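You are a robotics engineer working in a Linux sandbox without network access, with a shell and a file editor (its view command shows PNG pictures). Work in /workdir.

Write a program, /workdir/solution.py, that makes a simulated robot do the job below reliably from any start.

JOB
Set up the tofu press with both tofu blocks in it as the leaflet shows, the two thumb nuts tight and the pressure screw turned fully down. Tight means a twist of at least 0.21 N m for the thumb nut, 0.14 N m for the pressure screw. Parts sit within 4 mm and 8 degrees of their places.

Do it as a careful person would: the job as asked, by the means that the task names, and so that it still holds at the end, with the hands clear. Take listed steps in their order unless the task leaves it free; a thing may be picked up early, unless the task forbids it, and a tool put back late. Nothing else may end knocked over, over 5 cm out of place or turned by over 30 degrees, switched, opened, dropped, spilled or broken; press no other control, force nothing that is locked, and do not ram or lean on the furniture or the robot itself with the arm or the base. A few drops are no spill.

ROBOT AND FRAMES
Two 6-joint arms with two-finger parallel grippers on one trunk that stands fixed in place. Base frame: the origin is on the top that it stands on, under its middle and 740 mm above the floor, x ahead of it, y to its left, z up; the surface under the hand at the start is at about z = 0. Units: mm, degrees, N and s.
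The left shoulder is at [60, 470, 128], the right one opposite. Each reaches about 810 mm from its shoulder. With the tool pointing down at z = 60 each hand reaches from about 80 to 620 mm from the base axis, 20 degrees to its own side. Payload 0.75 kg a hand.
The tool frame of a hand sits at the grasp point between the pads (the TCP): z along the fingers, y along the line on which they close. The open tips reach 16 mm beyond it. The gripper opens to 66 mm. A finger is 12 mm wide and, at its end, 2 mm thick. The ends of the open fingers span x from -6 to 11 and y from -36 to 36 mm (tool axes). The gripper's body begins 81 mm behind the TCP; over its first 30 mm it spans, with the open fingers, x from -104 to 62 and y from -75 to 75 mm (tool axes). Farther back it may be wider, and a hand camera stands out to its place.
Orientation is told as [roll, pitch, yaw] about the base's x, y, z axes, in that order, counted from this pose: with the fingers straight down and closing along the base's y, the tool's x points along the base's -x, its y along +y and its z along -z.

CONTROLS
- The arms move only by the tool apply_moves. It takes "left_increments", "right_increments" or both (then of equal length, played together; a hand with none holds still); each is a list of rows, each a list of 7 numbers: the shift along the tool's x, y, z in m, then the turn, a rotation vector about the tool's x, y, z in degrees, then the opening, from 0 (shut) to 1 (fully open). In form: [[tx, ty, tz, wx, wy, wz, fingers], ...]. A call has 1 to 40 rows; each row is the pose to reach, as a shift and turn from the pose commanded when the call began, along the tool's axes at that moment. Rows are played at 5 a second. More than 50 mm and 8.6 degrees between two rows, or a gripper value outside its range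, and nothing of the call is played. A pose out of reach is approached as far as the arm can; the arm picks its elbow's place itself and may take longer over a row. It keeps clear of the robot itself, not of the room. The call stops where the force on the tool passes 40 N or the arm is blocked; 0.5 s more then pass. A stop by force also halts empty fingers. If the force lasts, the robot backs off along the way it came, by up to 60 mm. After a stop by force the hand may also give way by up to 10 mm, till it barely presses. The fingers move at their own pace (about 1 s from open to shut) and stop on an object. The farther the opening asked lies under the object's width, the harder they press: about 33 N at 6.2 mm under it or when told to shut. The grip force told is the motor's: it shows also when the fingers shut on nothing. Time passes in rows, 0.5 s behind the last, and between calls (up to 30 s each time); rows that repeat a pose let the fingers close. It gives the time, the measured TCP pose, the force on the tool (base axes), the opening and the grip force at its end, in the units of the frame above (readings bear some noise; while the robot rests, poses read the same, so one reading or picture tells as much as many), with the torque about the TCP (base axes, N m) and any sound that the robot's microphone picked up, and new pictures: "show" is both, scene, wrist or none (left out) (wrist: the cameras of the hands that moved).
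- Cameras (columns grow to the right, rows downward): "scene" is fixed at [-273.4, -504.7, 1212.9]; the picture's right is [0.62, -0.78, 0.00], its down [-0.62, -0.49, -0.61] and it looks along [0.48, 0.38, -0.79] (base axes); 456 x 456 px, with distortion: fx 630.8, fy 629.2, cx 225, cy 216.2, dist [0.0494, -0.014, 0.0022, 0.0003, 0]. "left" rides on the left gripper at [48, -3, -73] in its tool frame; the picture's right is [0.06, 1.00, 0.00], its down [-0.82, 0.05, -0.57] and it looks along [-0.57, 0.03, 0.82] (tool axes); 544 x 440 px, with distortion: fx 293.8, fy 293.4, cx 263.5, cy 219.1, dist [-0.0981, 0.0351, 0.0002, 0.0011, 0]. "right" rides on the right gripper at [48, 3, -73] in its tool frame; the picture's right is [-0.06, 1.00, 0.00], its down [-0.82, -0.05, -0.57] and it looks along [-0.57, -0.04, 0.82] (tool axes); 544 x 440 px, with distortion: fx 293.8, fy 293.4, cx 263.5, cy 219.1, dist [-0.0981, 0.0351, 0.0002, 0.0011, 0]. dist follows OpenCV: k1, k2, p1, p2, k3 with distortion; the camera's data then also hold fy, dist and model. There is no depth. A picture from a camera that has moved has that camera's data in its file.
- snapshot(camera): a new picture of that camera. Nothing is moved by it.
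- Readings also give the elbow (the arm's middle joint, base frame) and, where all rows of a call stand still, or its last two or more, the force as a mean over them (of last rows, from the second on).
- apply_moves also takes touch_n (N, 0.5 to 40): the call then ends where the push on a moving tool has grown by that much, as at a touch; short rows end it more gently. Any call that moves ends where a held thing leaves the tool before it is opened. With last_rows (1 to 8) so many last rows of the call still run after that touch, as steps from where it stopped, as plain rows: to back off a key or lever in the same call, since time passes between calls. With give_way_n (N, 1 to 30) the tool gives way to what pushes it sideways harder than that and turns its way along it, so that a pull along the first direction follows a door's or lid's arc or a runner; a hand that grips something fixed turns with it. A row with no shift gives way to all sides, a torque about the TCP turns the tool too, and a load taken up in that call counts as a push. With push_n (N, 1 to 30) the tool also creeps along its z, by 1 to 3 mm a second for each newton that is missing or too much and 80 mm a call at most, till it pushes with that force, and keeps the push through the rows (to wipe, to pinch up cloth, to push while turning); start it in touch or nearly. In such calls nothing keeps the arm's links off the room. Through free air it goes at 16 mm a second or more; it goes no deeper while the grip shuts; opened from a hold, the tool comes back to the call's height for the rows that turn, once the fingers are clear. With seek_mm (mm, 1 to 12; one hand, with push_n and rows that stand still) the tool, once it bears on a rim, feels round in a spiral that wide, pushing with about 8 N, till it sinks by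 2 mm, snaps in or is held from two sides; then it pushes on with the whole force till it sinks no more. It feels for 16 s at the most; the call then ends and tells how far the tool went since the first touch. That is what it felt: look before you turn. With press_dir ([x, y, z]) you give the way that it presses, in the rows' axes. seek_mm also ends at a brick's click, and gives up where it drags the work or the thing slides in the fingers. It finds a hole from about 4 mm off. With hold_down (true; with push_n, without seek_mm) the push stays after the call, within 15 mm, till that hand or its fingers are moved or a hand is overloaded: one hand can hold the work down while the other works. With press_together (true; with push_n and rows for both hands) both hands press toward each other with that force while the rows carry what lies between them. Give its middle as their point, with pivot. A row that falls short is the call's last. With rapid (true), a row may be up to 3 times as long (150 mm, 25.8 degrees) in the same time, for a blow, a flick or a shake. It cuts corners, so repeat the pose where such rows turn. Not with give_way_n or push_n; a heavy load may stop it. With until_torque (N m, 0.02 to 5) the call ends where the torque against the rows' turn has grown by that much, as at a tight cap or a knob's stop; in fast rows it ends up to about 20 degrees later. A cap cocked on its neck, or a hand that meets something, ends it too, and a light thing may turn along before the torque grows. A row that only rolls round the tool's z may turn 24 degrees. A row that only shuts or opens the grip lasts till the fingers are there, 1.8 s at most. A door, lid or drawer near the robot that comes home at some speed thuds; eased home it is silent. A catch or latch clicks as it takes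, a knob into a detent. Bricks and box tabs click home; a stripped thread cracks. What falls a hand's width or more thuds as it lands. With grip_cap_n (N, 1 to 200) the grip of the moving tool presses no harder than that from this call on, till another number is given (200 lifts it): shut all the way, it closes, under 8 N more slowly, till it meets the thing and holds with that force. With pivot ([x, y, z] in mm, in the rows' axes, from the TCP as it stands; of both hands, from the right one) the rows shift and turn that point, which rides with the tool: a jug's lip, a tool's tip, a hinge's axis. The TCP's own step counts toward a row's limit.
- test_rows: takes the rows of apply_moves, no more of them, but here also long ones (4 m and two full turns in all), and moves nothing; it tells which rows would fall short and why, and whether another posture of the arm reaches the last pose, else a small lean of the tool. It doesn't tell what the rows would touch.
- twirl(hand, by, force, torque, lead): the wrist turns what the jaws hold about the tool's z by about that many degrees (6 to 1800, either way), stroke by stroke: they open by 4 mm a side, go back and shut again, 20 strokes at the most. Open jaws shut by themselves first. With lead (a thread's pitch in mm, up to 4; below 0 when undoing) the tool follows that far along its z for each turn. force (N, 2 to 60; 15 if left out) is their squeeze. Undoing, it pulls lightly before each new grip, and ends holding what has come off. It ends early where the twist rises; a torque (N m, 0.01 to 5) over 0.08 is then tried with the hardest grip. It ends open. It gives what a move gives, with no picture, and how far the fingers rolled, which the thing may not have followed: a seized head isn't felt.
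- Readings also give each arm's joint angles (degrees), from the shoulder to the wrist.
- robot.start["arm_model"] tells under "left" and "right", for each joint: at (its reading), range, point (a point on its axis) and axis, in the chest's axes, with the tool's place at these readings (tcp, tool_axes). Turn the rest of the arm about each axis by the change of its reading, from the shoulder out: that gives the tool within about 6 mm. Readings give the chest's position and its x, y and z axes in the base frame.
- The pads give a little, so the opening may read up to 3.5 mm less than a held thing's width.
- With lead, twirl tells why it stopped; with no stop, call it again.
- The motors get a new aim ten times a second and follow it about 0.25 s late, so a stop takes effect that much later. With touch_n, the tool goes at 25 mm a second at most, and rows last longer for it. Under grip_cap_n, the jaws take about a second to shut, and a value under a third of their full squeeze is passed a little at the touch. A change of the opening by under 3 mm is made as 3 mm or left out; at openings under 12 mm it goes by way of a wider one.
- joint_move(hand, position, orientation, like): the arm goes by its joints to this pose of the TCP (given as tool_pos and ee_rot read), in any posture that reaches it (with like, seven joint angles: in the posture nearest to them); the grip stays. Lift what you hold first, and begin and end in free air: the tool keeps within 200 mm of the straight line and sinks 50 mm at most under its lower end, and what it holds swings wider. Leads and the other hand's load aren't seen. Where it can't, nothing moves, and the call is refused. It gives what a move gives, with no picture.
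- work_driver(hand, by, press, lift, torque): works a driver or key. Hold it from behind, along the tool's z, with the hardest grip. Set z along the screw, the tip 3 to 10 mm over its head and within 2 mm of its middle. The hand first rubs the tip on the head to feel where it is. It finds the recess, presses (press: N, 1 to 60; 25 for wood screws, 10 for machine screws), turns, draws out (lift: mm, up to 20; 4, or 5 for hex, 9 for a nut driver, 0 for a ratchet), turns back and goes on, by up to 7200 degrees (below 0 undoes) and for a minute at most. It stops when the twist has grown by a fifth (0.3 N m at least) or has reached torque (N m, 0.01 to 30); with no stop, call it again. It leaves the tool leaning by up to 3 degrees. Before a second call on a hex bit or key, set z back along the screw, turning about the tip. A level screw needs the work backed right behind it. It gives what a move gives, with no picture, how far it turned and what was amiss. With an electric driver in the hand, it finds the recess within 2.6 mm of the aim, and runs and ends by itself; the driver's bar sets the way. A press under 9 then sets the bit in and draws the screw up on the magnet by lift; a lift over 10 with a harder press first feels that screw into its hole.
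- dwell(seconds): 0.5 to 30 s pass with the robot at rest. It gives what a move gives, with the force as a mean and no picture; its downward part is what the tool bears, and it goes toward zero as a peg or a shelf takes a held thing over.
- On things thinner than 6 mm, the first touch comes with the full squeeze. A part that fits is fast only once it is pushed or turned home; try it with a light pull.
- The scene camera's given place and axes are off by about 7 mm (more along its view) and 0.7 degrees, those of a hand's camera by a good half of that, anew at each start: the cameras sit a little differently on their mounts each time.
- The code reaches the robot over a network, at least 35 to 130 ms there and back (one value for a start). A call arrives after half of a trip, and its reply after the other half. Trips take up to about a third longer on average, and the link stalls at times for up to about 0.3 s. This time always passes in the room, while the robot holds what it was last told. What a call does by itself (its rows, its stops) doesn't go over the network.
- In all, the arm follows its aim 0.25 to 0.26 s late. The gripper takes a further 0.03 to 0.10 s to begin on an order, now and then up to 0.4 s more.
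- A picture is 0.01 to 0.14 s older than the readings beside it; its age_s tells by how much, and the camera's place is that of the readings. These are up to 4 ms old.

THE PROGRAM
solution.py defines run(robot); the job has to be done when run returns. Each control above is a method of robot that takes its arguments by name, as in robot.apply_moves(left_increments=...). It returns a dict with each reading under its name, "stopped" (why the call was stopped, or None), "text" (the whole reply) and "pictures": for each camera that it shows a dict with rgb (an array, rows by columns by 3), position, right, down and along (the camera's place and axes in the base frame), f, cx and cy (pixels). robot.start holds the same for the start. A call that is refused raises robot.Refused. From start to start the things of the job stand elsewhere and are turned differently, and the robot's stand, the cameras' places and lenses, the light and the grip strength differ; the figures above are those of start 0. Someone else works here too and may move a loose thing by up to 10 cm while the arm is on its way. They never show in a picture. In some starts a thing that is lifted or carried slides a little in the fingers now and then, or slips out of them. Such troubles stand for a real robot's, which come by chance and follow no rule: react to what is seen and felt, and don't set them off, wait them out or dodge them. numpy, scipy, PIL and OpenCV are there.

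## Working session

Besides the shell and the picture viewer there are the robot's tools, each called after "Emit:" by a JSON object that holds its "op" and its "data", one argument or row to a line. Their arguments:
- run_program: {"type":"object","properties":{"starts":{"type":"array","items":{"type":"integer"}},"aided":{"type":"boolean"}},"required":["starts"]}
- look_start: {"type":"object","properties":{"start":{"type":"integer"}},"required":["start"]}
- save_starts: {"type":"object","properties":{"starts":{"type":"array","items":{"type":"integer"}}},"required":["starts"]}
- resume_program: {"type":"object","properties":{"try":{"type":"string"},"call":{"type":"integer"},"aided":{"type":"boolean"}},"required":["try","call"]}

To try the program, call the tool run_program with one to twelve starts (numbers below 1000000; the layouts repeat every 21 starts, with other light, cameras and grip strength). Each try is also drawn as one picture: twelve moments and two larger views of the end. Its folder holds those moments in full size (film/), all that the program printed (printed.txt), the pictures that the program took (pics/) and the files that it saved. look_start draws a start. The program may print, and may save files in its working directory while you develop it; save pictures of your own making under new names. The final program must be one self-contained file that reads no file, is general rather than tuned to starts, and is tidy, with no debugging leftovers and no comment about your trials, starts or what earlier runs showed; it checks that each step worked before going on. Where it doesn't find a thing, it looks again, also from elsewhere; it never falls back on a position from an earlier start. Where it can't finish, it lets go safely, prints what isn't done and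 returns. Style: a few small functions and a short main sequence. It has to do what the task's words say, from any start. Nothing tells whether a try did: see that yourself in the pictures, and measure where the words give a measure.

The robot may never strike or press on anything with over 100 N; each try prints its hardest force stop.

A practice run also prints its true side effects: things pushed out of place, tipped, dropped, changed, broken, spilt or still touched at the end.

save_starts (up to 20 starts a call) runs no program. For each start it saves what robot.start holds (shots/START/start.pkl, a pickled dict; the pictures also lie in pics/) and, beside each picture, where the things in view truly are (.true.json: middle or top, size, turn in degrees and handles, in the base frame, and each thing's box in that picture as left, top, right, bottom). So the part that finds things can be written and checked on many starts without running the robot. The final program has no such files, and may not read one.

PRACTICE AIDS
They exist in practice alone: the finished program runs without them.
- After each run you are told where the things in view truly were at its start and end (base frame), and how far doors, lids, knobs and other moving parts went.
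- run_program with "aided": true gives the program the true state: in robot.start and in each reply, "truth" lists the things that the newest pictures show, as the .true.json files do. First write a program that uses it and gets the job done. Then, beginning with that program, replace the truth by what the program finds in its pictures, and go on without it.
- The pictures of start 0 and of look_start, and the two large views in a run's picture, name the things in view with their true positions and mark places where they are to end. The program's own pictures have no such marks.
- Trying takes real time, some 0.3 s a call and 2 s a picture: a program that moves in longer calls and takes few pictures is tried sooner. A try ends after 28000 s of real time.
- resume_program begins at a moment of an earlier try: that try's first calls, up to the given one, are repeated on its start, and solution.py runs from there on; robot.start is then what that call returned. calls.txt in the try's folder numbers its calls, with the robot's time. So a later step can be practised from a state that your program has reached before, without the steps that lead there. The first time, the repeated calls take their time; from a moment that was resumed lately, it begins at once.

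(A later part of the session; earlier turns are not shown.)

View /workdir/dev/m1.png

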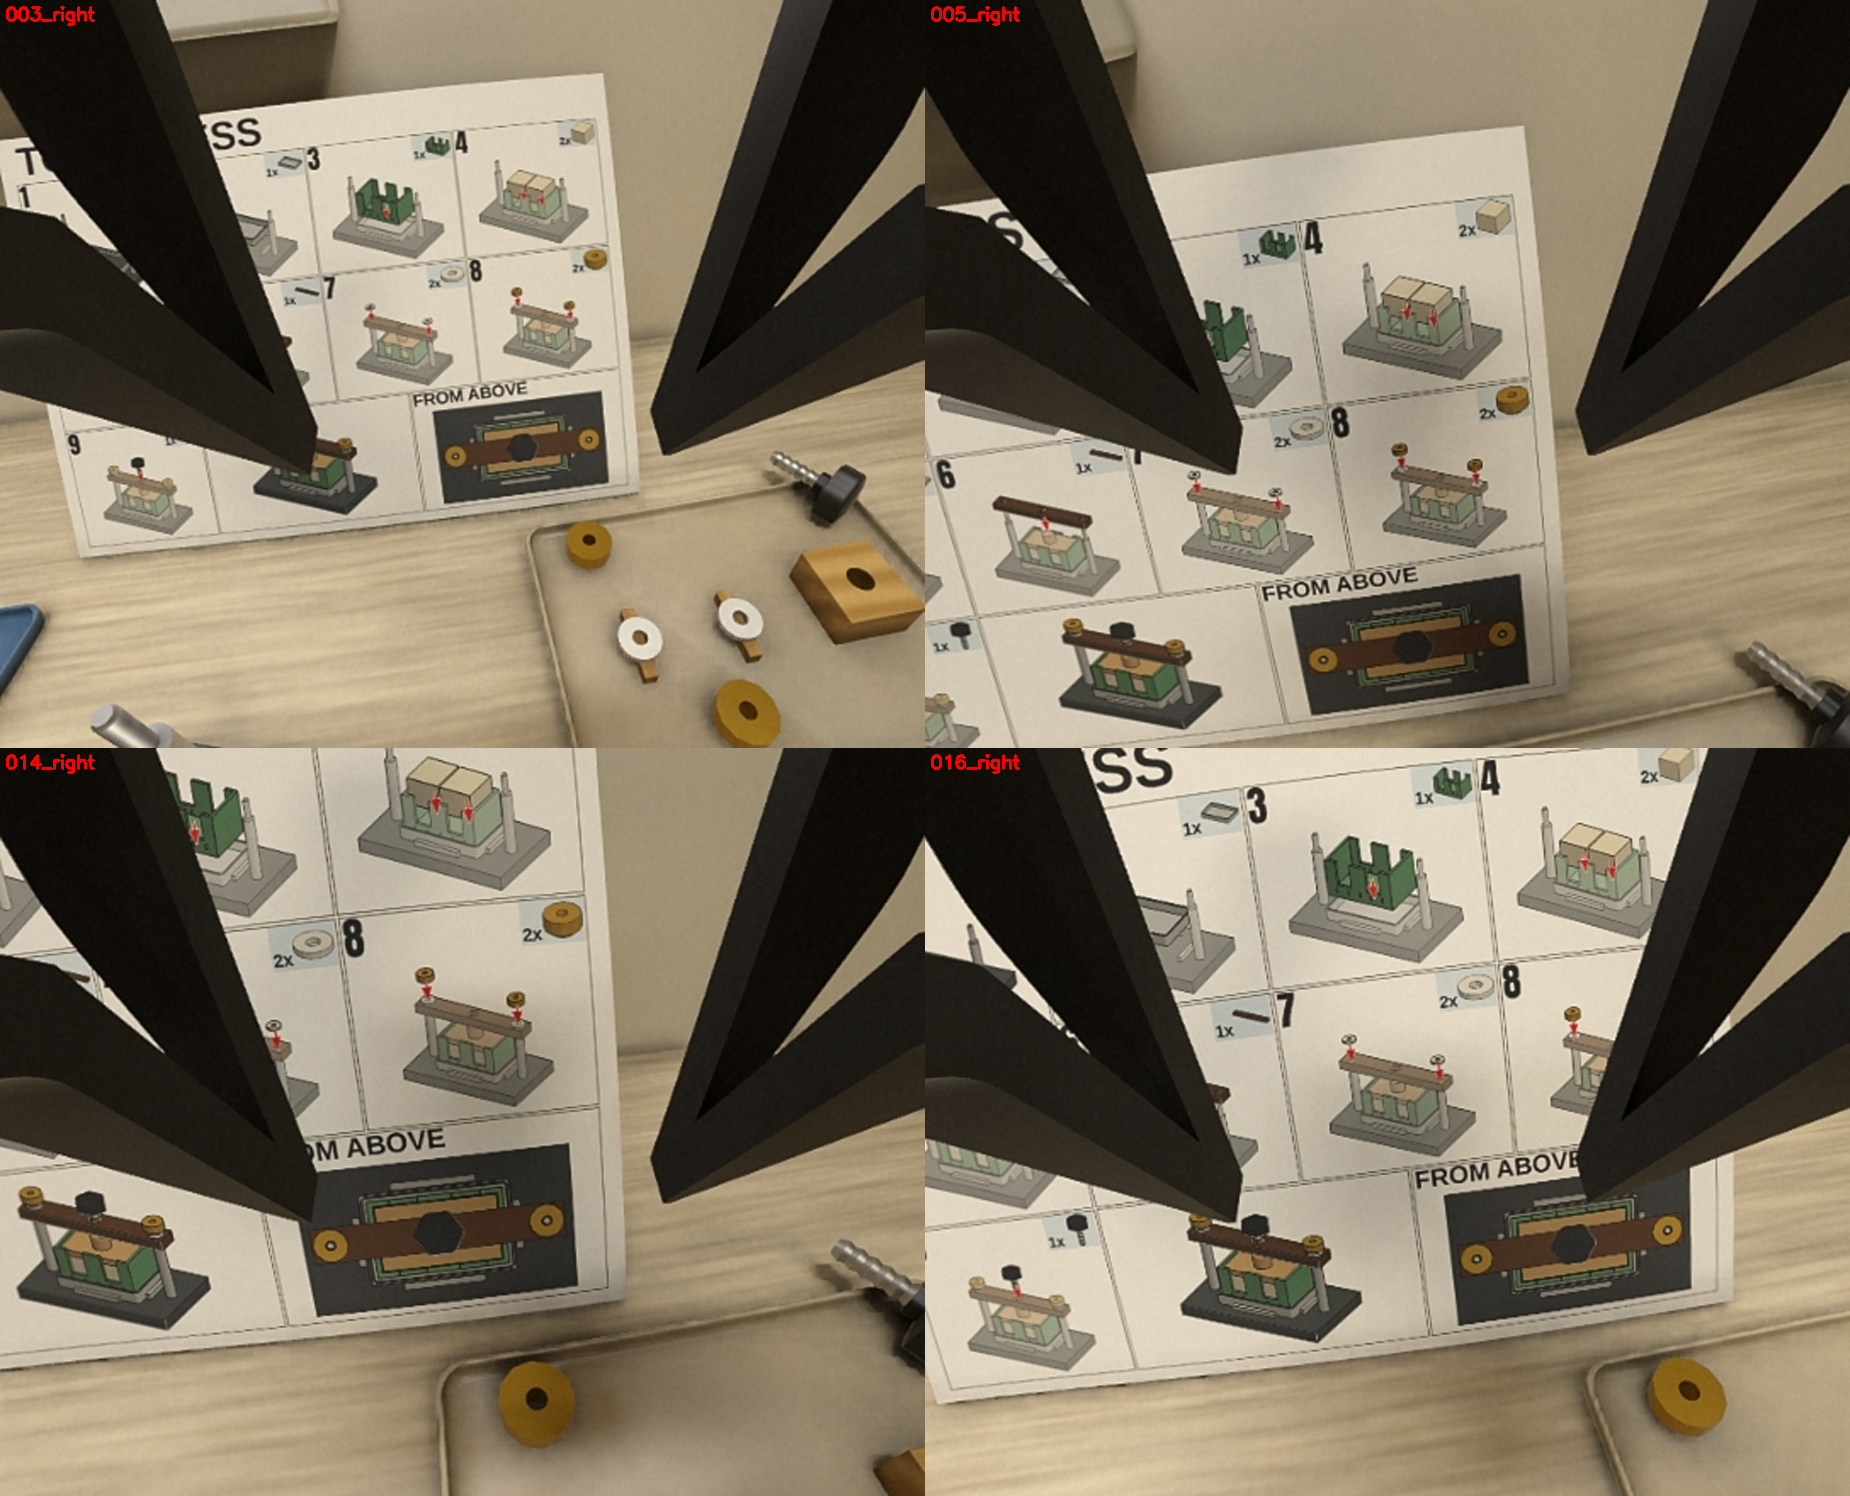

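View /workdir/dev/m2.png

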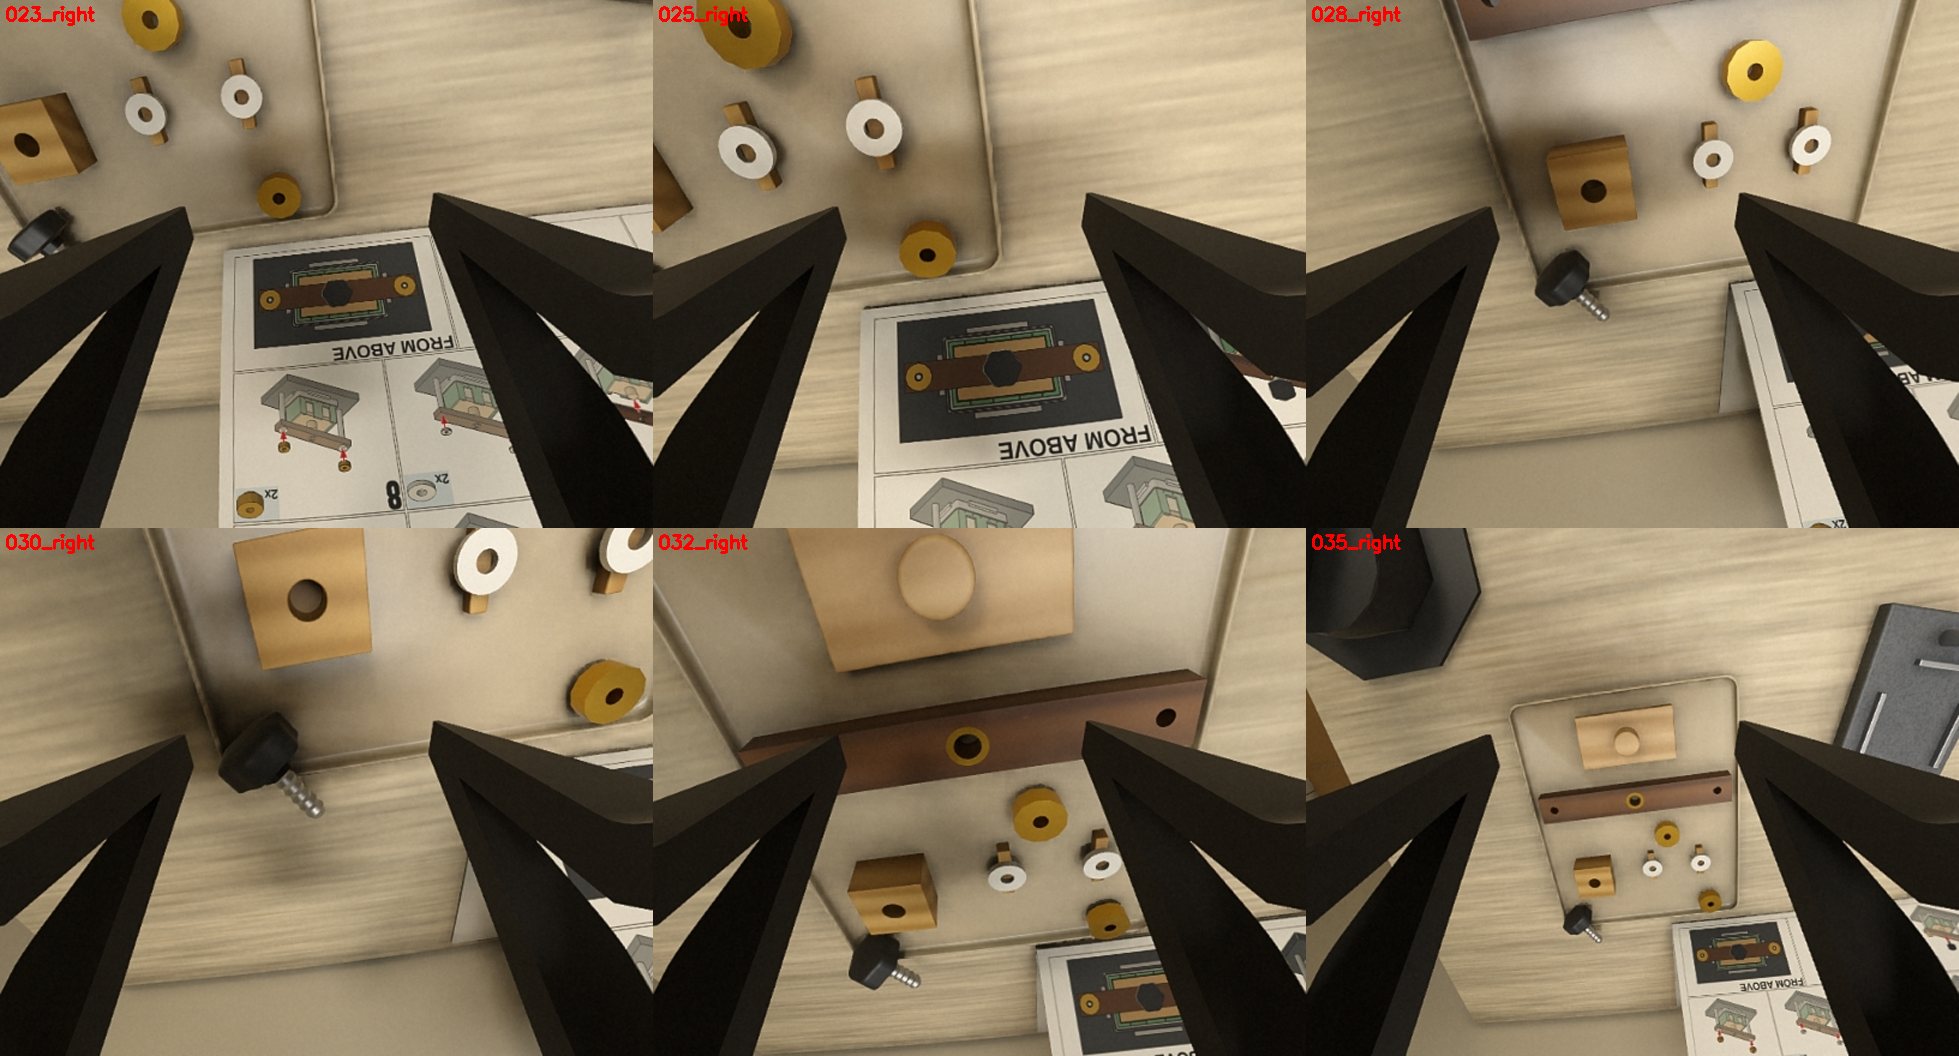

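View /workdir/dev/m3.png

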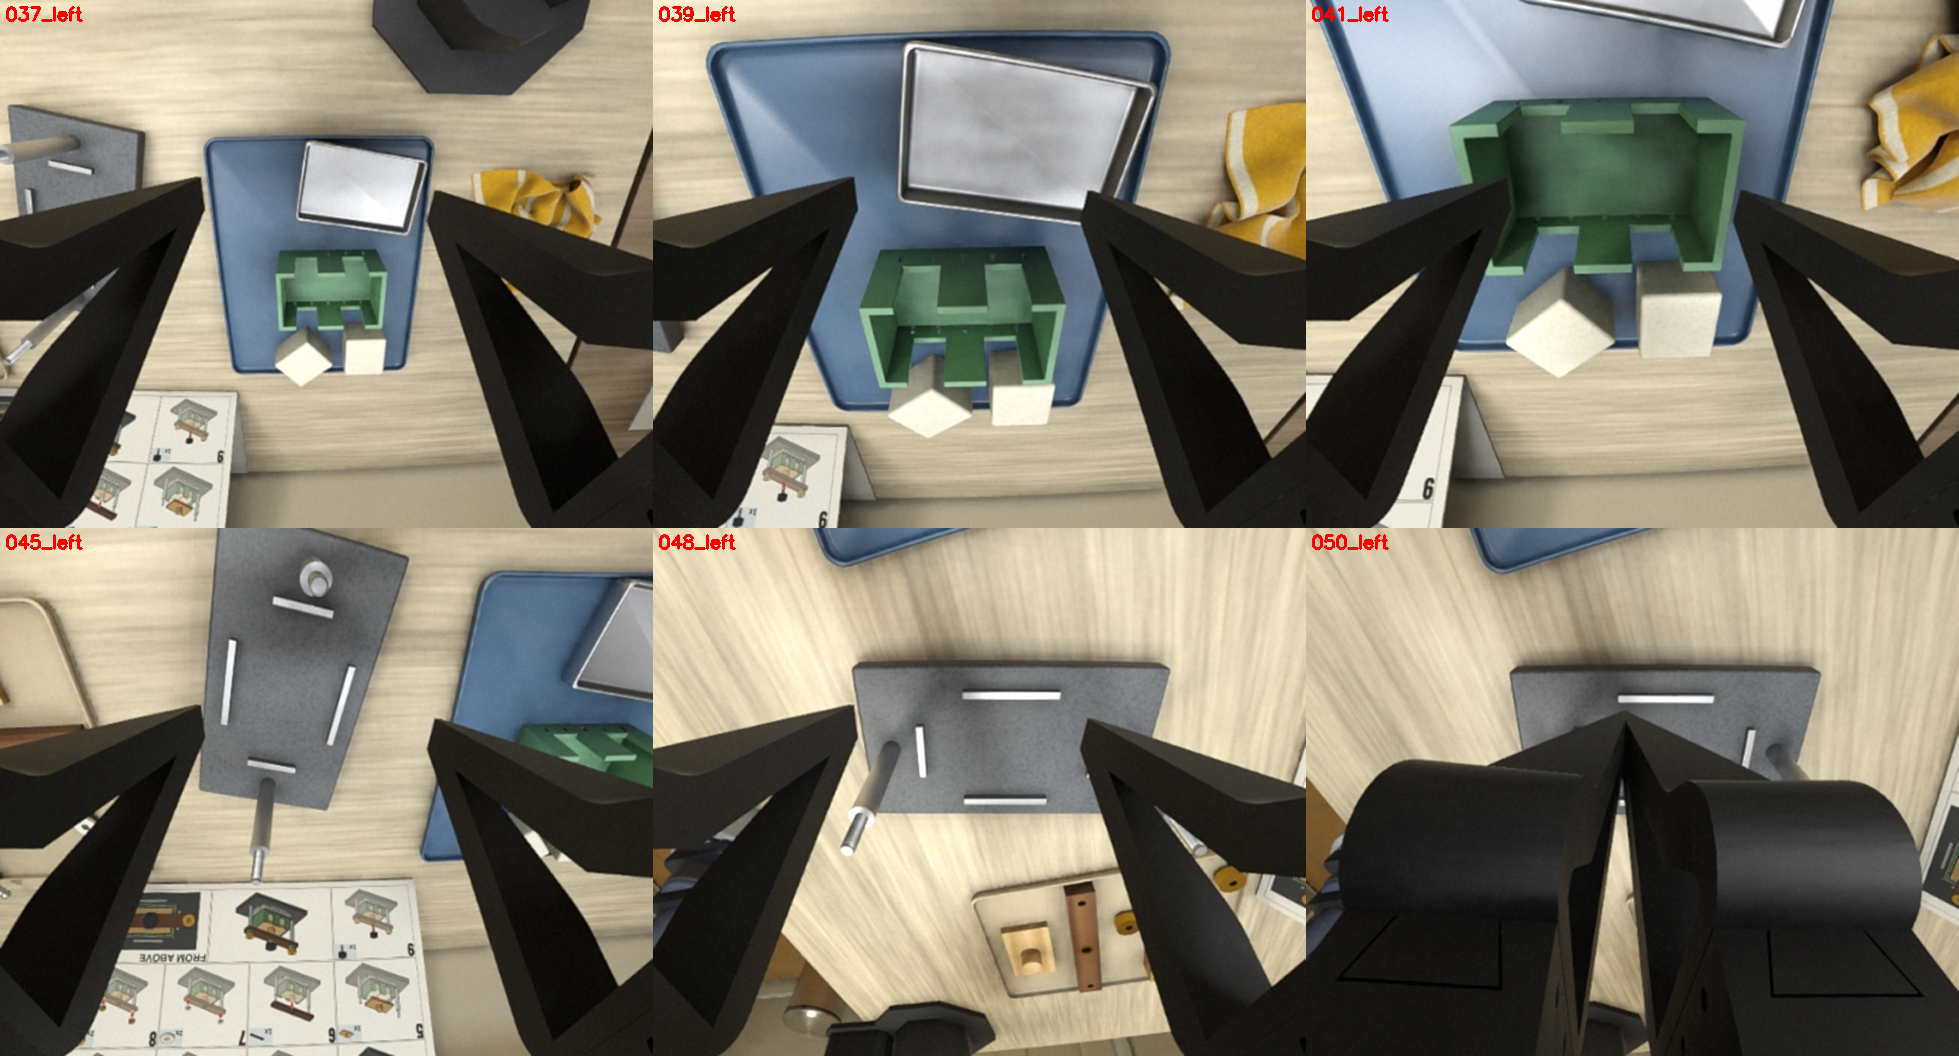

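```bash
cd /workdir; cat > dev/fk0.py <<'E'
import pickle, numpy as np
from scipy.spatial.transform import Rotation as Rot
R0=np.diag([-1.,1,-1])
def rpy(r,p,y): return Rot.from_euler('xyz',[r,p,y],degrees=True).as_matrix()@R0
def fk(m,q):
    p=np.array(m['tcp']); R=np.array(m['tool_axes']).T
    for i in (6,5,4,3,1,0):
        a=np.array(m['axis'][i]); c=np.array(m['point'][i])
        Q=Rot.from_rotvec(a/np.linalg.norm(a)*np.radians(q[i]-m['at'][i])).as_matrix()
        p=Q@(p-c)+c; R=Q@R
    return p+[0,0,128],R
L=pickle.load(open('runs/003_start0/log.pkl','rb'))
am=L[0][1]['arm_model']
for t,r in L:
    if 'left_tool_pos' in r and t=='go':
        o=[]
        for h in('left','right'):
            p,R=fk(am[h],r[h+'_joint angles'])
            o+=[np.round(p-r[h+'_tool_pos'],1),np.round(Rot.from_matrix(R@rpy(*r[h+'_ee_rot']).T).as_rotvec(degrees=True),2)]
        print(*o)
np.set_printoptions(precision=2,suppress=True)
for s in (0,1,2,3):
    am=pickle.load(open(f'shots/{s}/start.pkl','rb'))['arm_model']
    for h in('left','right'):
        m=am[h]; pts=np.array(m['point']); ax=np.array(m['axis']); p=np.array(m['tcp']); R=np.array(m['tool_axes']).T
        for i in (6,5,4,3,1,0):
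            a=ax[i].copy(); c=pts[i].copy()
            Q=Rot.from_rotvec(a/np.linalg.norm(a)*np.radians(-m['at'][i])).as_matrix()
            p=Q@(p-c)+c; R=Q@R
            pts[i:]=(pts[i:]-c)@Q.T+c; ax[i:]=ax[i:]@Q.T
        if s<1: print(h,pts,ax,p,R,sep='\n')
        else: print(h,p)
E
python3 dev/fk0.py | tail -75
python3 - <<'E'
import pickle,numpy as np,cv2
ims=[]
for s in range(20):
    st=pickle.load(open(f'/workdir/shots/{s}/start.pkl','rb'))
    im=np.hstack([st['pictures'][c]['rgb'][:300,:,::-1] for c in('right','left')])
    im=cv2.resize(im,None,fx=.58,fy=.58,interpolation=cv2.INTER_AREA); cv2.putText(im,str(s),(5,20),0,.7,(0,0,255),2); ims.append(im)
ims.append(ims[0]*0)
cv2.imwrite('/workdir/dev/m1.png',np.vstack([np.hstack(ims[i:i+3]) for i in range(0,21,3)]))
E
```

```text
[0.1 0.1 0.5] [-0.1  -0.05  0.02] [0.  0.  0.2] [ 0.04 -0.01 -0.03]
[0.  0.  0.1] [-0.04  0.03  0.02] [0.4 0.  0.1] [-0.    0.   -0.01]
[ 0.1 -0.2  0.1] [-0.04  0.03 -0.08] [ 0.4 -0.1 -0.2] [-0.07  0.03 -0.14]
[ 0.2 -0.3  0.1] [-0.04  0.03 -0.08] [0.2 0.1 0.1] [ 0.01 -0.04  0.02]
[-0.1 -0.3 -0.5] [ 0.02  0.01 -0.08] [ 0.2 -0.1  0.2] [ 0.05  0.01 -0.05]
[-0.1 -0.3 -0.5] [ 0.02  0.01 -0.08] [ 0.  -0.1  0.3] [ 0.08 -0.08  0.  ]
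[-0.3 -0.3 -0. ] [-0.04 -0.07 -0.08] [ 0.2  0.1 -0.3] [0.   0.01 0.07]
[0.1 0.  0.1] [-0.04 -0.07  0.02] [-0.2  0.3 -0. ] [0.05 0.03 0.09]
[ 0.1 -0.1  0.1] [-0.04 -0.07  0.02] [-0.2  0.5 -0.1] [0.05 0.01 0.11]
[ 0.1 -0.1  0.1] [-0.14 -0.07  0.02] [ 0.3 -0.3  0.2] [-0.09 -0.02 -0.02]
[ 0.  -0.  -0.4] [-0.08  0.01  0.02] [ 0.3 -0.1 -0.4] [-0.05 -0.05 -0.05]
[-0.2 -0.1 -0.4] [-0.03  0.09  0.02] [-0.   0.1  0.2] [ 0.06 -0.01 -0.1 ]
[ 0.1  0.  -0.4] [0.05 0.04 0.04] [-0.1  0.3  0.1] [0.06 0.04 0.01]
[-0.1  0.1  0.1] [-0.   -0.04  0.04] [0.  0.3 0.3] [0.09 0.02 0.  ]
[-0.   0.   0.1] [-0.   -0.04  0.04] [ 0.   0.  -0.3] [-0.06 -0.03  0.12]
[-0.  -0.1  0.1] [-0.   -0.04  0.04] [-0.1  0.   0.1] [ 0.04 -0.04  0.06]
[ 0.3  0.1 -0.3] [ 0.02 -0.02  0.03] [ 0.  -0.3  0.1] [ 0.02 -0.    0.09]
[ 0.3 -0.1 -0.2] [ 0.03  0.02 -0.02] [ 0.2 -0.1  0.1] [ 0.1  -0.06 -0.01]
[ 0.1  0.3 -0. ] [-0.07  0.04  0.08] [ 0.4 -0.1 -0.1] [-0.02 -0.07 -0.09]
[0.4 0.3 0.1] [ 0.06 -0.1   0.04] [0.5 0.  0.2] [ 0.06 -0.13 -0.09]
[ 0.1  0.  -0.2] [ 0.09 -0.04  0.05] [ 0.4 -0.2 -0.3] [-0.12  0.03 -0.06]
[ 0.3  0.  -0.1] [-0.03 -0.05 -0.06] [-0.2  0.1  0.2] [ 0.1  -0.01  0.06]
[-0.4 -0.1 -0.2] [-0.02  0.06 -0.06] [-0.2  0.1  0.1] [0.   0.09 0.08]
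left
[[ 60.   470.   -48.  ]
 [ 60.   470.     0.  ]
 [ 60.   470.     0.  ]
 [119.6  469.99 300.05]
 [119.62 469.97 500.05]
 [119.58 470.03 599.98]
 [119.59 470.01 704.71]]
[[ 0.  0. -1.]
 [-0.  1.  0.]
 [ 0.  0.  0.]
 [-0.  1.  0.]
 [-0.  0. -1.]
 [-0.  1. -0.]
 [ 0.  0. -1.]]
[119.46 469.94 799.73]
[[ 1.  0. -0.]
 [-0.  1. -0.]
 [ 0. -0.  1.]]
right
[[  60.   -470.    -48.  ]
 [  60.   -470.      0.  ]
 [  60.   -470.      0.  ]
 [ 119.52 -470.01  299.99]
 [ 119.52 -469.96  500.02]
 [ 119.46 -470.03  599.99]
 [ 119.44 -469.96  704.71]]
[[ 0.  0.  1.]
 [ 0.  1. -0.]
 [ 0.  0.  0.]
 [ 0.  1. -0.]
 [-0. -0.  1.]
 [-0.  1. -0.]
 [-0.  0.  1.]]
[ 119.29 -469.94  799.73]
[[ 1. -0. -0.]
 [ 0.  1.  0.]
 [ 0. -0.  1.]]
left [119.42 469.91 799.8 ]
right [ 119.49 -469.98  799.79]
left [119.62 470.04 799.71]
right [ 119.48 -469.99  799.78]
left [119.51 469.98 799.81]
right [ 119.26 -470.02  799.68]
```

View /workdir/dev/m1.png

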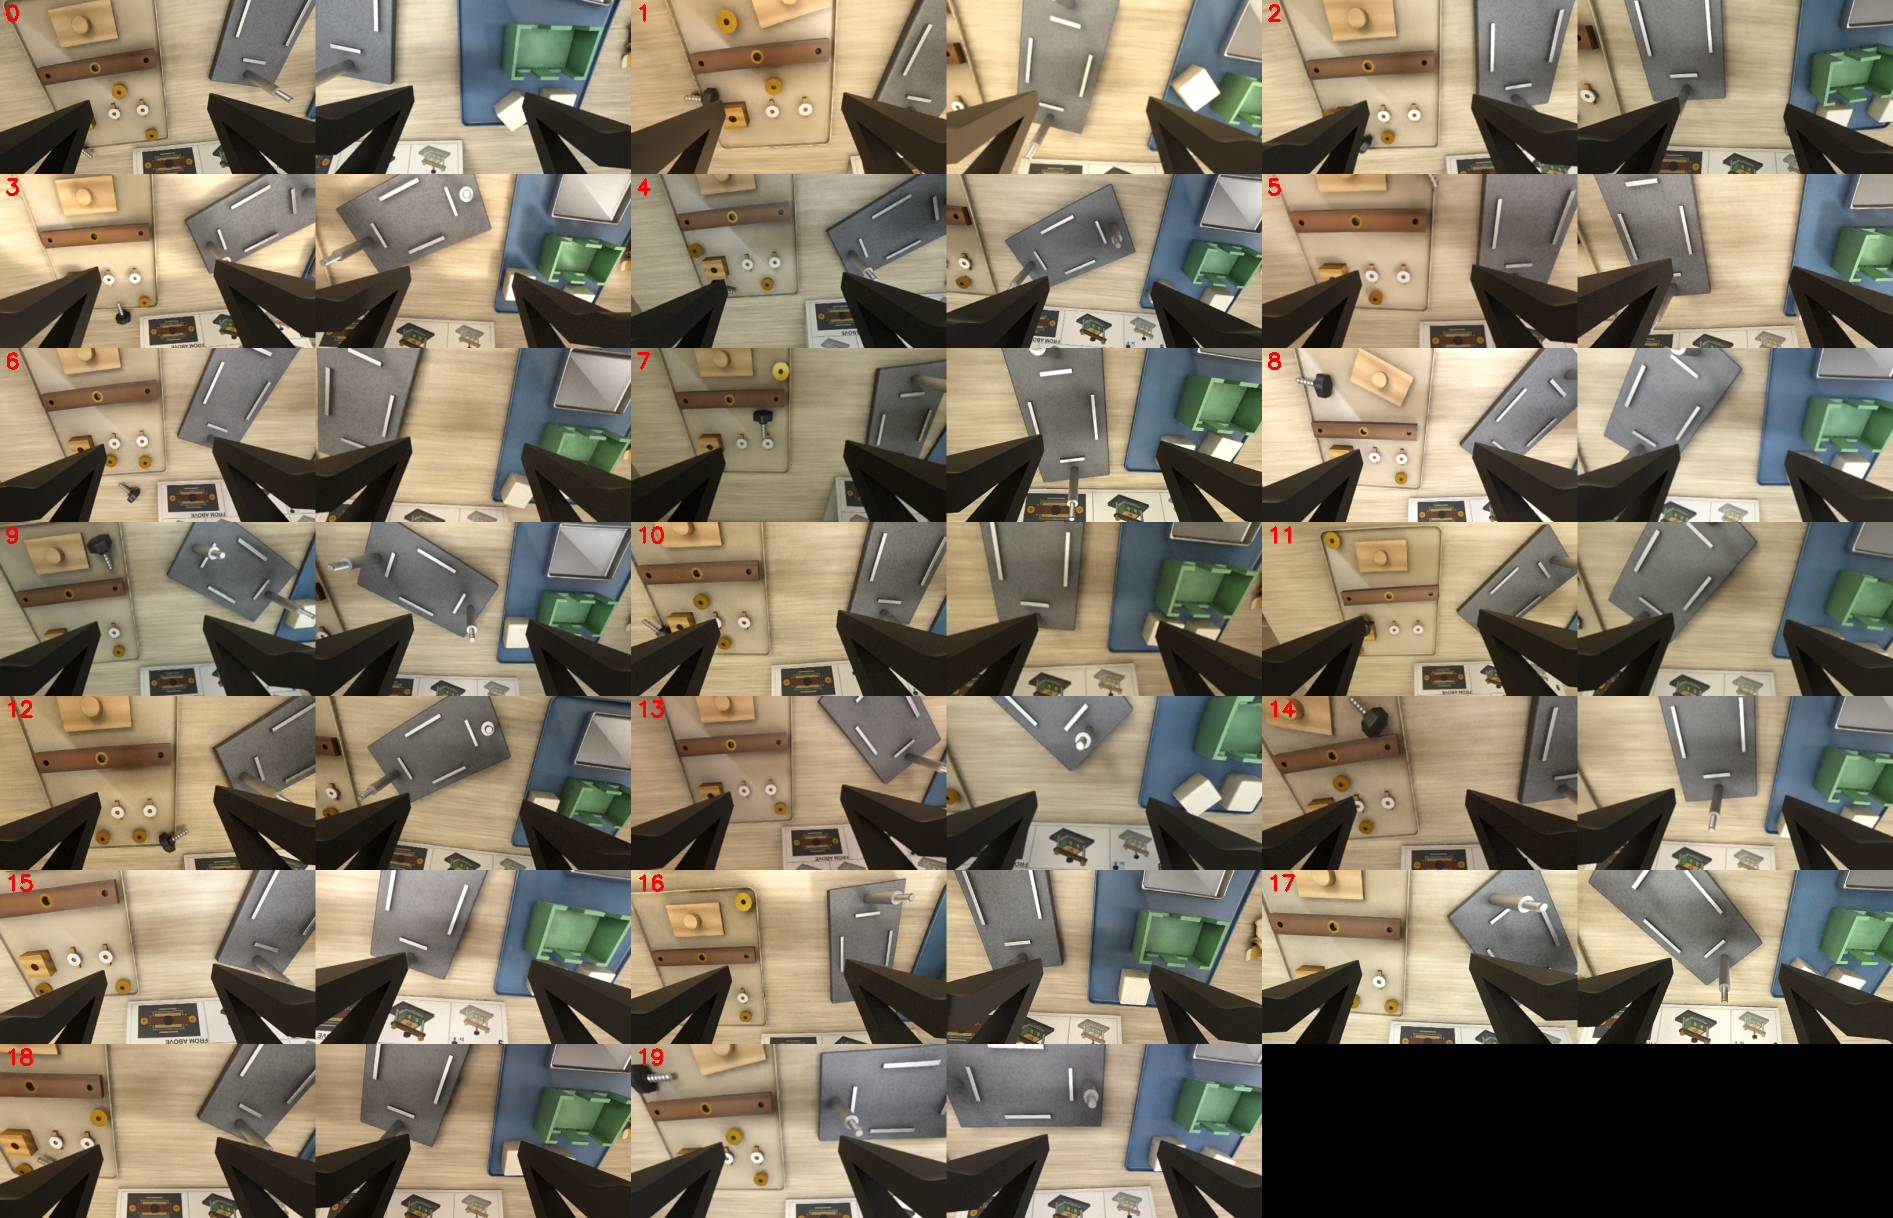

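```bash
cd /workdir; cat > dev/probe_lib.py <<'E'
import numpy as np, pickle, time
from scipy.spatial.transform import Rotation as Rot
R0=np.diag([-1.,1,-1])
def rpy(r,p,y): return Rot.from_euler('xyz',[r,p,y],degrees=True).as_matrix()@R0
def to_rpy(R): return Rot.from_matrix(R@R0).as_euler('xyz',degrees=True)
LOG=[]
class Bot:
    def __init__(s,robot):
        s.r=robot; s.last=dict(robot.start); s.grip={'left':1.,'right':1.}
        s.cmd={h:s.pose(h) for h in s.grip}
        LOG.append(('start',robot.start,None,None))
    def note(s,tag,rep):
        s.last={**s.last,**rep}; LOG.append((tag,rep,dict(s.cmd),{k:v for k,v in s.last.items() if k not in('pictures','text','truth','arm_model')})); return rep
    def pose(s,h): return np.array(s.last[h+'_tool_pos'],float), rpy(*s.last[h+'_ee_rot'])
    def show(s,h,rep,tag=''):
        p1,R1=s.pose(h); p,R=s.cmd[h]
        extra=[l for l in rep['text'].split('\n') if not l.startswith(('t:','left_','right_','chest','left joints','right joints'))]
        print(tag,h,np.round(p,1),'err',np.round(p1-p,1),np.round(Rot.from_matrix(R1@R.T).as_rotvec(degrees=True),1),rep[h+'_ft_force'],rep[h+'_opening'],rep[h+'_grasp_force'],*extra)
    def jm(s,h,p,R):
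        rep=s.r.joint_move(hand=h,position=[float(v) for v in p],orientation=[float(v) for v in to_rpy(R)])
        s.cmd[h]=(np.array(p,float),R); s.note('jm',rep); s.show(h,rep,'jm')
    def rows(s,h,poses,grip=None,tag='go',quiet=False,**kw):
        p0,Ra=s.cmd[h]
        if grip is not None: s.grip[h]=grip
        rows=[[*(Ra.T@(np.array(p,float)-p0)/1000),*Rot.from_matrix(Ra.T@R).as_rotvec(degrees=True),s.grip[h]] for p,R in poses]
        rep=s.r.apply_moves(**{h+'_increments':rows},**kw)
        s.cmd[h]=(np.array(poses[-1][0],float),poses[-1][1]); s.note(tag,rep)
        if not quiet: s.show(h,rep,tag)
        return rep
    def go(s,h,p,R,grip=None,step=40,dstep=8,hold=1,**kw):
        p0,Ra=s.cmd[h]
        d=np.array(p,float)-p0; w=Rot.from_matrix(Ra.T@R).as_rotvec(degrees=True)
        n=int(max(1,np.ceil(np.linalg.norm(d)/step),np.ceil(np.linalg.norm(w)/dstep)))
        return s.rows(h,[(p0+d*k/n,Ra@Rot.from_rotvec(w*k/n,degrees=True).as_matrix()) for k in list(range(1,n+1))+[n]*hold],grip,**kw)
    def snap(s,c,tag=''):
        rep=s.r.snapshot(camera=c); s.note('snap '+c+' '+tag,rep); return rep
def dump(): pickle.dump(LOG,open('log.pkl','wb'))
E
cat > dev/p2.py <<'E'
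def run(robot):
    b=Bot(robot)
    try:
        D=rpy(0,0,0)
        b.jm('left',[250,350,250],D)
        P=np.array([300.,-100,220])
        b.jm('right',P,D)
        for i in range(3): b.show('right',b.note('dw',robot.dwell(seconds=3)),'dwell')
        for ax in (1,2):
            e=np.eye(3)[ax]
            for k in (1,2,3,4,6,8,10,8,6,4,2,0,-2,-4,-6,-8,-10,-5,0):
                b.go('right',P+k*e,D,hold=0,tag='step')
        for off in ([30,0,0],[-30,0,0],[0,30,0],[0,-30,0],[0,0,30],[0,0,-30]):
            b.go('right',P+off,D,quiet=True); b.go('right',P,D,hold=3,tag='ret')
        b.jm('right',P,D)
        b.jm('right',P+[0,0,3],D)
        # pull at the near post
        a=np.radians(-14); c=np.array([290,47.]); post=c-92*np.array([np.cos(a),np.sin(a)])
        b.go('right',[250,-300,250],D)
        b.go('left',[*post,220],D); b.snap('left')
        b.go('left',[*post,115],D,step=20); b.snap('left')
        b.go('left',[*post,100],D,step=20)
        b.go('left',[*post,100],D,grip=0,hold=0); b.snap('left')
        for k in range(1,6):
            rep=b.go('left',[post[0]-12*k,post[1],100],D,step=4)
            if rep['stopped']: break
        b.snap('left'); b.snap('scene')
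        p,R=b.cmd['left']; b.go('left',p,R,grip=1); b.go('left',p+[0,0,130],R)
    finally:
        dump()
E
cat dev/probe_lib.py dev/p2.py > solution.py
```

```text
(no output)
```

Emit:
{"op": "run_program", "data": {
  "starts": [0],
  "aided": true
}}

```text
start 0: the program ran to its end; ended at 78 s after 74 calls; force stops 0; side effects: none; picture: runs/004_start0/film.png
truly, at the start (base frame, mm): tofu press base middle [290.0, 47.0, 71.0], turned -14.0 degrees; drip pan middle [257.0, 359.0, 14.0], turned 81.0 degrees; tofu mold middle [366.0, 327.0, 35.0], turned -90.0 degrees; tofu block middle [461.0, 372.0, 24.0], turned -90.0 degrees; tofu block middle [471.0, 295.0, 24.0], turned -139.0 degrees; pressing plate middle [263.0, -250.0, 19.0], turned -90.0 degrees; cross bar middle [333.0, -250.0, 12.0], turned -90.0 degrees; nylon washer middle [431.0, -180.0, 15.0], turned -90.0 degrees; nylon washer middle [431.0, -240.0, 15.0], turned -90.0 degrees; thumb nut middle [497.0, -170.0, 12.0], turned 57.0 degrees; thumb nut middle [385.0, -218.0, 12.0], turned 11.0 degrees; pressure screw middle [513.0, -337.0, 24.0], turned 29.0 degrees; blue prep tray middle [358.0, 317.0, 6.0], turned -90.0 degrees; beige prep tray middle [366.0, -250.0, 15.0], turned -90.0 degrees; tofu press leaflet middle [641.0, -15.0, 133.0], turned -91.0 degrees; napkin middle [322.0, 564.0, 17.0], its own corners [[263.0, 627.0, 1.0], [244.0, 487.0, 1.0], [401.0, 498.0, 1.0], [384.0, 644.0, 1.0]], 25% lying open
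truly, at the end (base frame, mm): tofu press base middle [270.0, 60.0, 71.0], turned -12.0 degrees; drip pan middle [257.0, 359.0, 14.0], turned 81.0 degrees; tofu mold middle [366.0, 327.0, 35.0], turned -90.0 degrees; tofu block middle [461.0, 372.0, 24.0], turned -90.0 degrees; tofu block middle [471.0, 295.0, 24.0], turned -139.0 degrees; pressing plate middle [263.0, -250.0, 19.0], turned -90.0 degrees; cross bar middle [333.0, -250.0, 12.0], turned -90.0 degrees; nylon washer middle [431.0, -180.0, 15.0], turned -90.0 degrees; nylon washer middle [431.0, -240.0, 15.0], turned -90.0 degrees; thumb nut middle [497.0, -170.0, 12.0], turned 57.0 degrees; thumb nut middle [385.0, -218.0, 12.0], turned 11.0 degrees; pressure screw middle [513.0, -337.0, 24.0], turned 29.0 degrees; beige prep tray middle [366.0, -250.0, 15.0], turned -90.0 degrees; blue prep tray middle [358.0, 317.0, 6.0], turned -90.0 degrees
6 -0.1] [2.4, 1.6, 2.0] 66.1 0.1
step right [ 300. -100.  216.] err [ 1.8 -1.2 -5.7] [-0.7  0.6 -0.1] [2.7, 2.4, 2.2] 66.1 0.1
step right [ 300. -100.  214.] err [ 1.8 -1.1 -7.1] [-0.8  0.7 -0.1] [3.0, 2.9, 3.1] 66.1 0.0
step right [ 300. -100.  212.] err [ 1.6 -1.1 -7.5] [-0.9  0.7 -0.1] [1.9, 2.2, 1.8] 66.1 0.1
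step right [ 300. -100.  210.] err [ 1.8 -0.7 -5.9] [-0.8  0.6 -0.1] [1.7, 1.0, 1.9] 66.1 0.1
step right [ 300. -100.  215.] err [  0.7  -2.5 -10.8] [-1.2  1.  -0.1] [-2.1, -3.9, -2.4] 66.1 0.0
step right [ 300. -100.  220.] err [ 0.5 -2.5 -9.9] [-1.2  0.9 -0.1] [-3.2, -5.4, -2.6] 66.1 0.0
ret right [ 300. -100.  220.] err [  1.4  -0.1 -15.1] [-1.6  1.2  0.1] [5.3, 7.3, 2.1] 66.1 0.0
ret right [ 300. -100.  220.] err [-2.  -2.9 -8.8] [-1.   0.8 -0.3] [-4.0, -6.4, -4.0] 66.1 0.0
ret right [ 300. -100.  220.] err [ -0.4   1.9 -14.9] [-1.6  1.2 -0.2] [5.1, 7.0, 2.5] 66.1 0.1
ret right [ 300. -100.  220.] err [ 0.5 -2.5 -8.5] [-1.   0.8  0. ] [-3.3, -6.7, -2.2] 66.1 0.1
ret right [ 300. -100.  220.] err [ 2.  -0.1 -8.6] [-1.1  0.9  0. ] [3.2, 4.1, 2.0] 66.1 0.0
ret right [ 300. -100.  220.] err [  0.2  -2.  -14.9] [-1.7  1.3 -0.1] [-1.5, -1.7, -3.1] 66.1 0.1
jm right [ 300. -100.  220.] err [  0.2  -1.9 -14.7] [-1.7  1.3 -0.1] [-0.5, -1.0, -2.2] 66.1 0.0
jm right [ 300. -100.  223.] err [  0.5  -2.2 -15.3] [-1.7  1.3 -0.1] [-1.7, -1.7, -2.9] 66.1 0.0
go right [ 250. -300.  250.] err [ 0.6  2.4 -4.7] [-0.5  0.8 -0.1] [2.1, 4.3, 1.9] 66.1 0.0
go left [200.7  69.3 220. ] err [-0.7  3.4 -6.7] [ 1.3  0.4 -0.1] [-2.0, 6.7, -3.0] 66.1 0.0
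go left [200.7  69.3 115. ] err [ 0.1  1.2 -3.5] [ 0.6  0.1 -0.1] [0.2, 0.2, 2.2] 66.1 0.0
go left [200.7  69.3 100. ] err [ 0.3  1.2 -2.2] [ 0.6  0.1 -0.1] [-0.1, 0.4, 1.7] 66.1 0.1
go left [200.7  69.3 100. ] err [-0.7 -2.2 -2.8] [-0.2  0.1 -0.2] [0.2, -2.6, 2.3] 14.8 33.4
go left [188.7  69.3 100. ] err [11.  -2.2 -2.8] [-0.2 -0.4  0.5] [6.4, -8.8, 4.5] 14.8 33.4
go left [176.7  69.3 100. ] err [22.2 -1.9 -2.7] [-0.6 -1.2  1.7] [11.7, -15.2, 3.4] 14.8 32.8
go left [164.7  69.3 100. ] err [29.7  1.  -3. ] [-0.3 -1.6  2.5] [14.8, -12.7, 2.7] 14.8 33.4
go left [152.7  69.3 100. ] err [34.8  3.5 -3.2] [ 0.1 -1.9  3.1] [13.7, -7.6, 3.5] 14.8 33.2
go left [140.7  69.3 100. ] err [37.2  4.9 -3.3] [ 0.3 -2.   3.4] [16.2, -4.4, 4.7] 14.8 33.1
go left [140.7  69.3 100. ] err [-1.8  1.9 -7.3] [ 1.2  0.3 -0.2] [-0.5, -0.4, -0.6] 65.5 0.2
go left [140.7  69.3 230. ] err [ -1.7  -0.1 -15.7] [ 2.3  0.5 -0.2] [-0.7, 0.0, -2.6] 65.5 0.0
```

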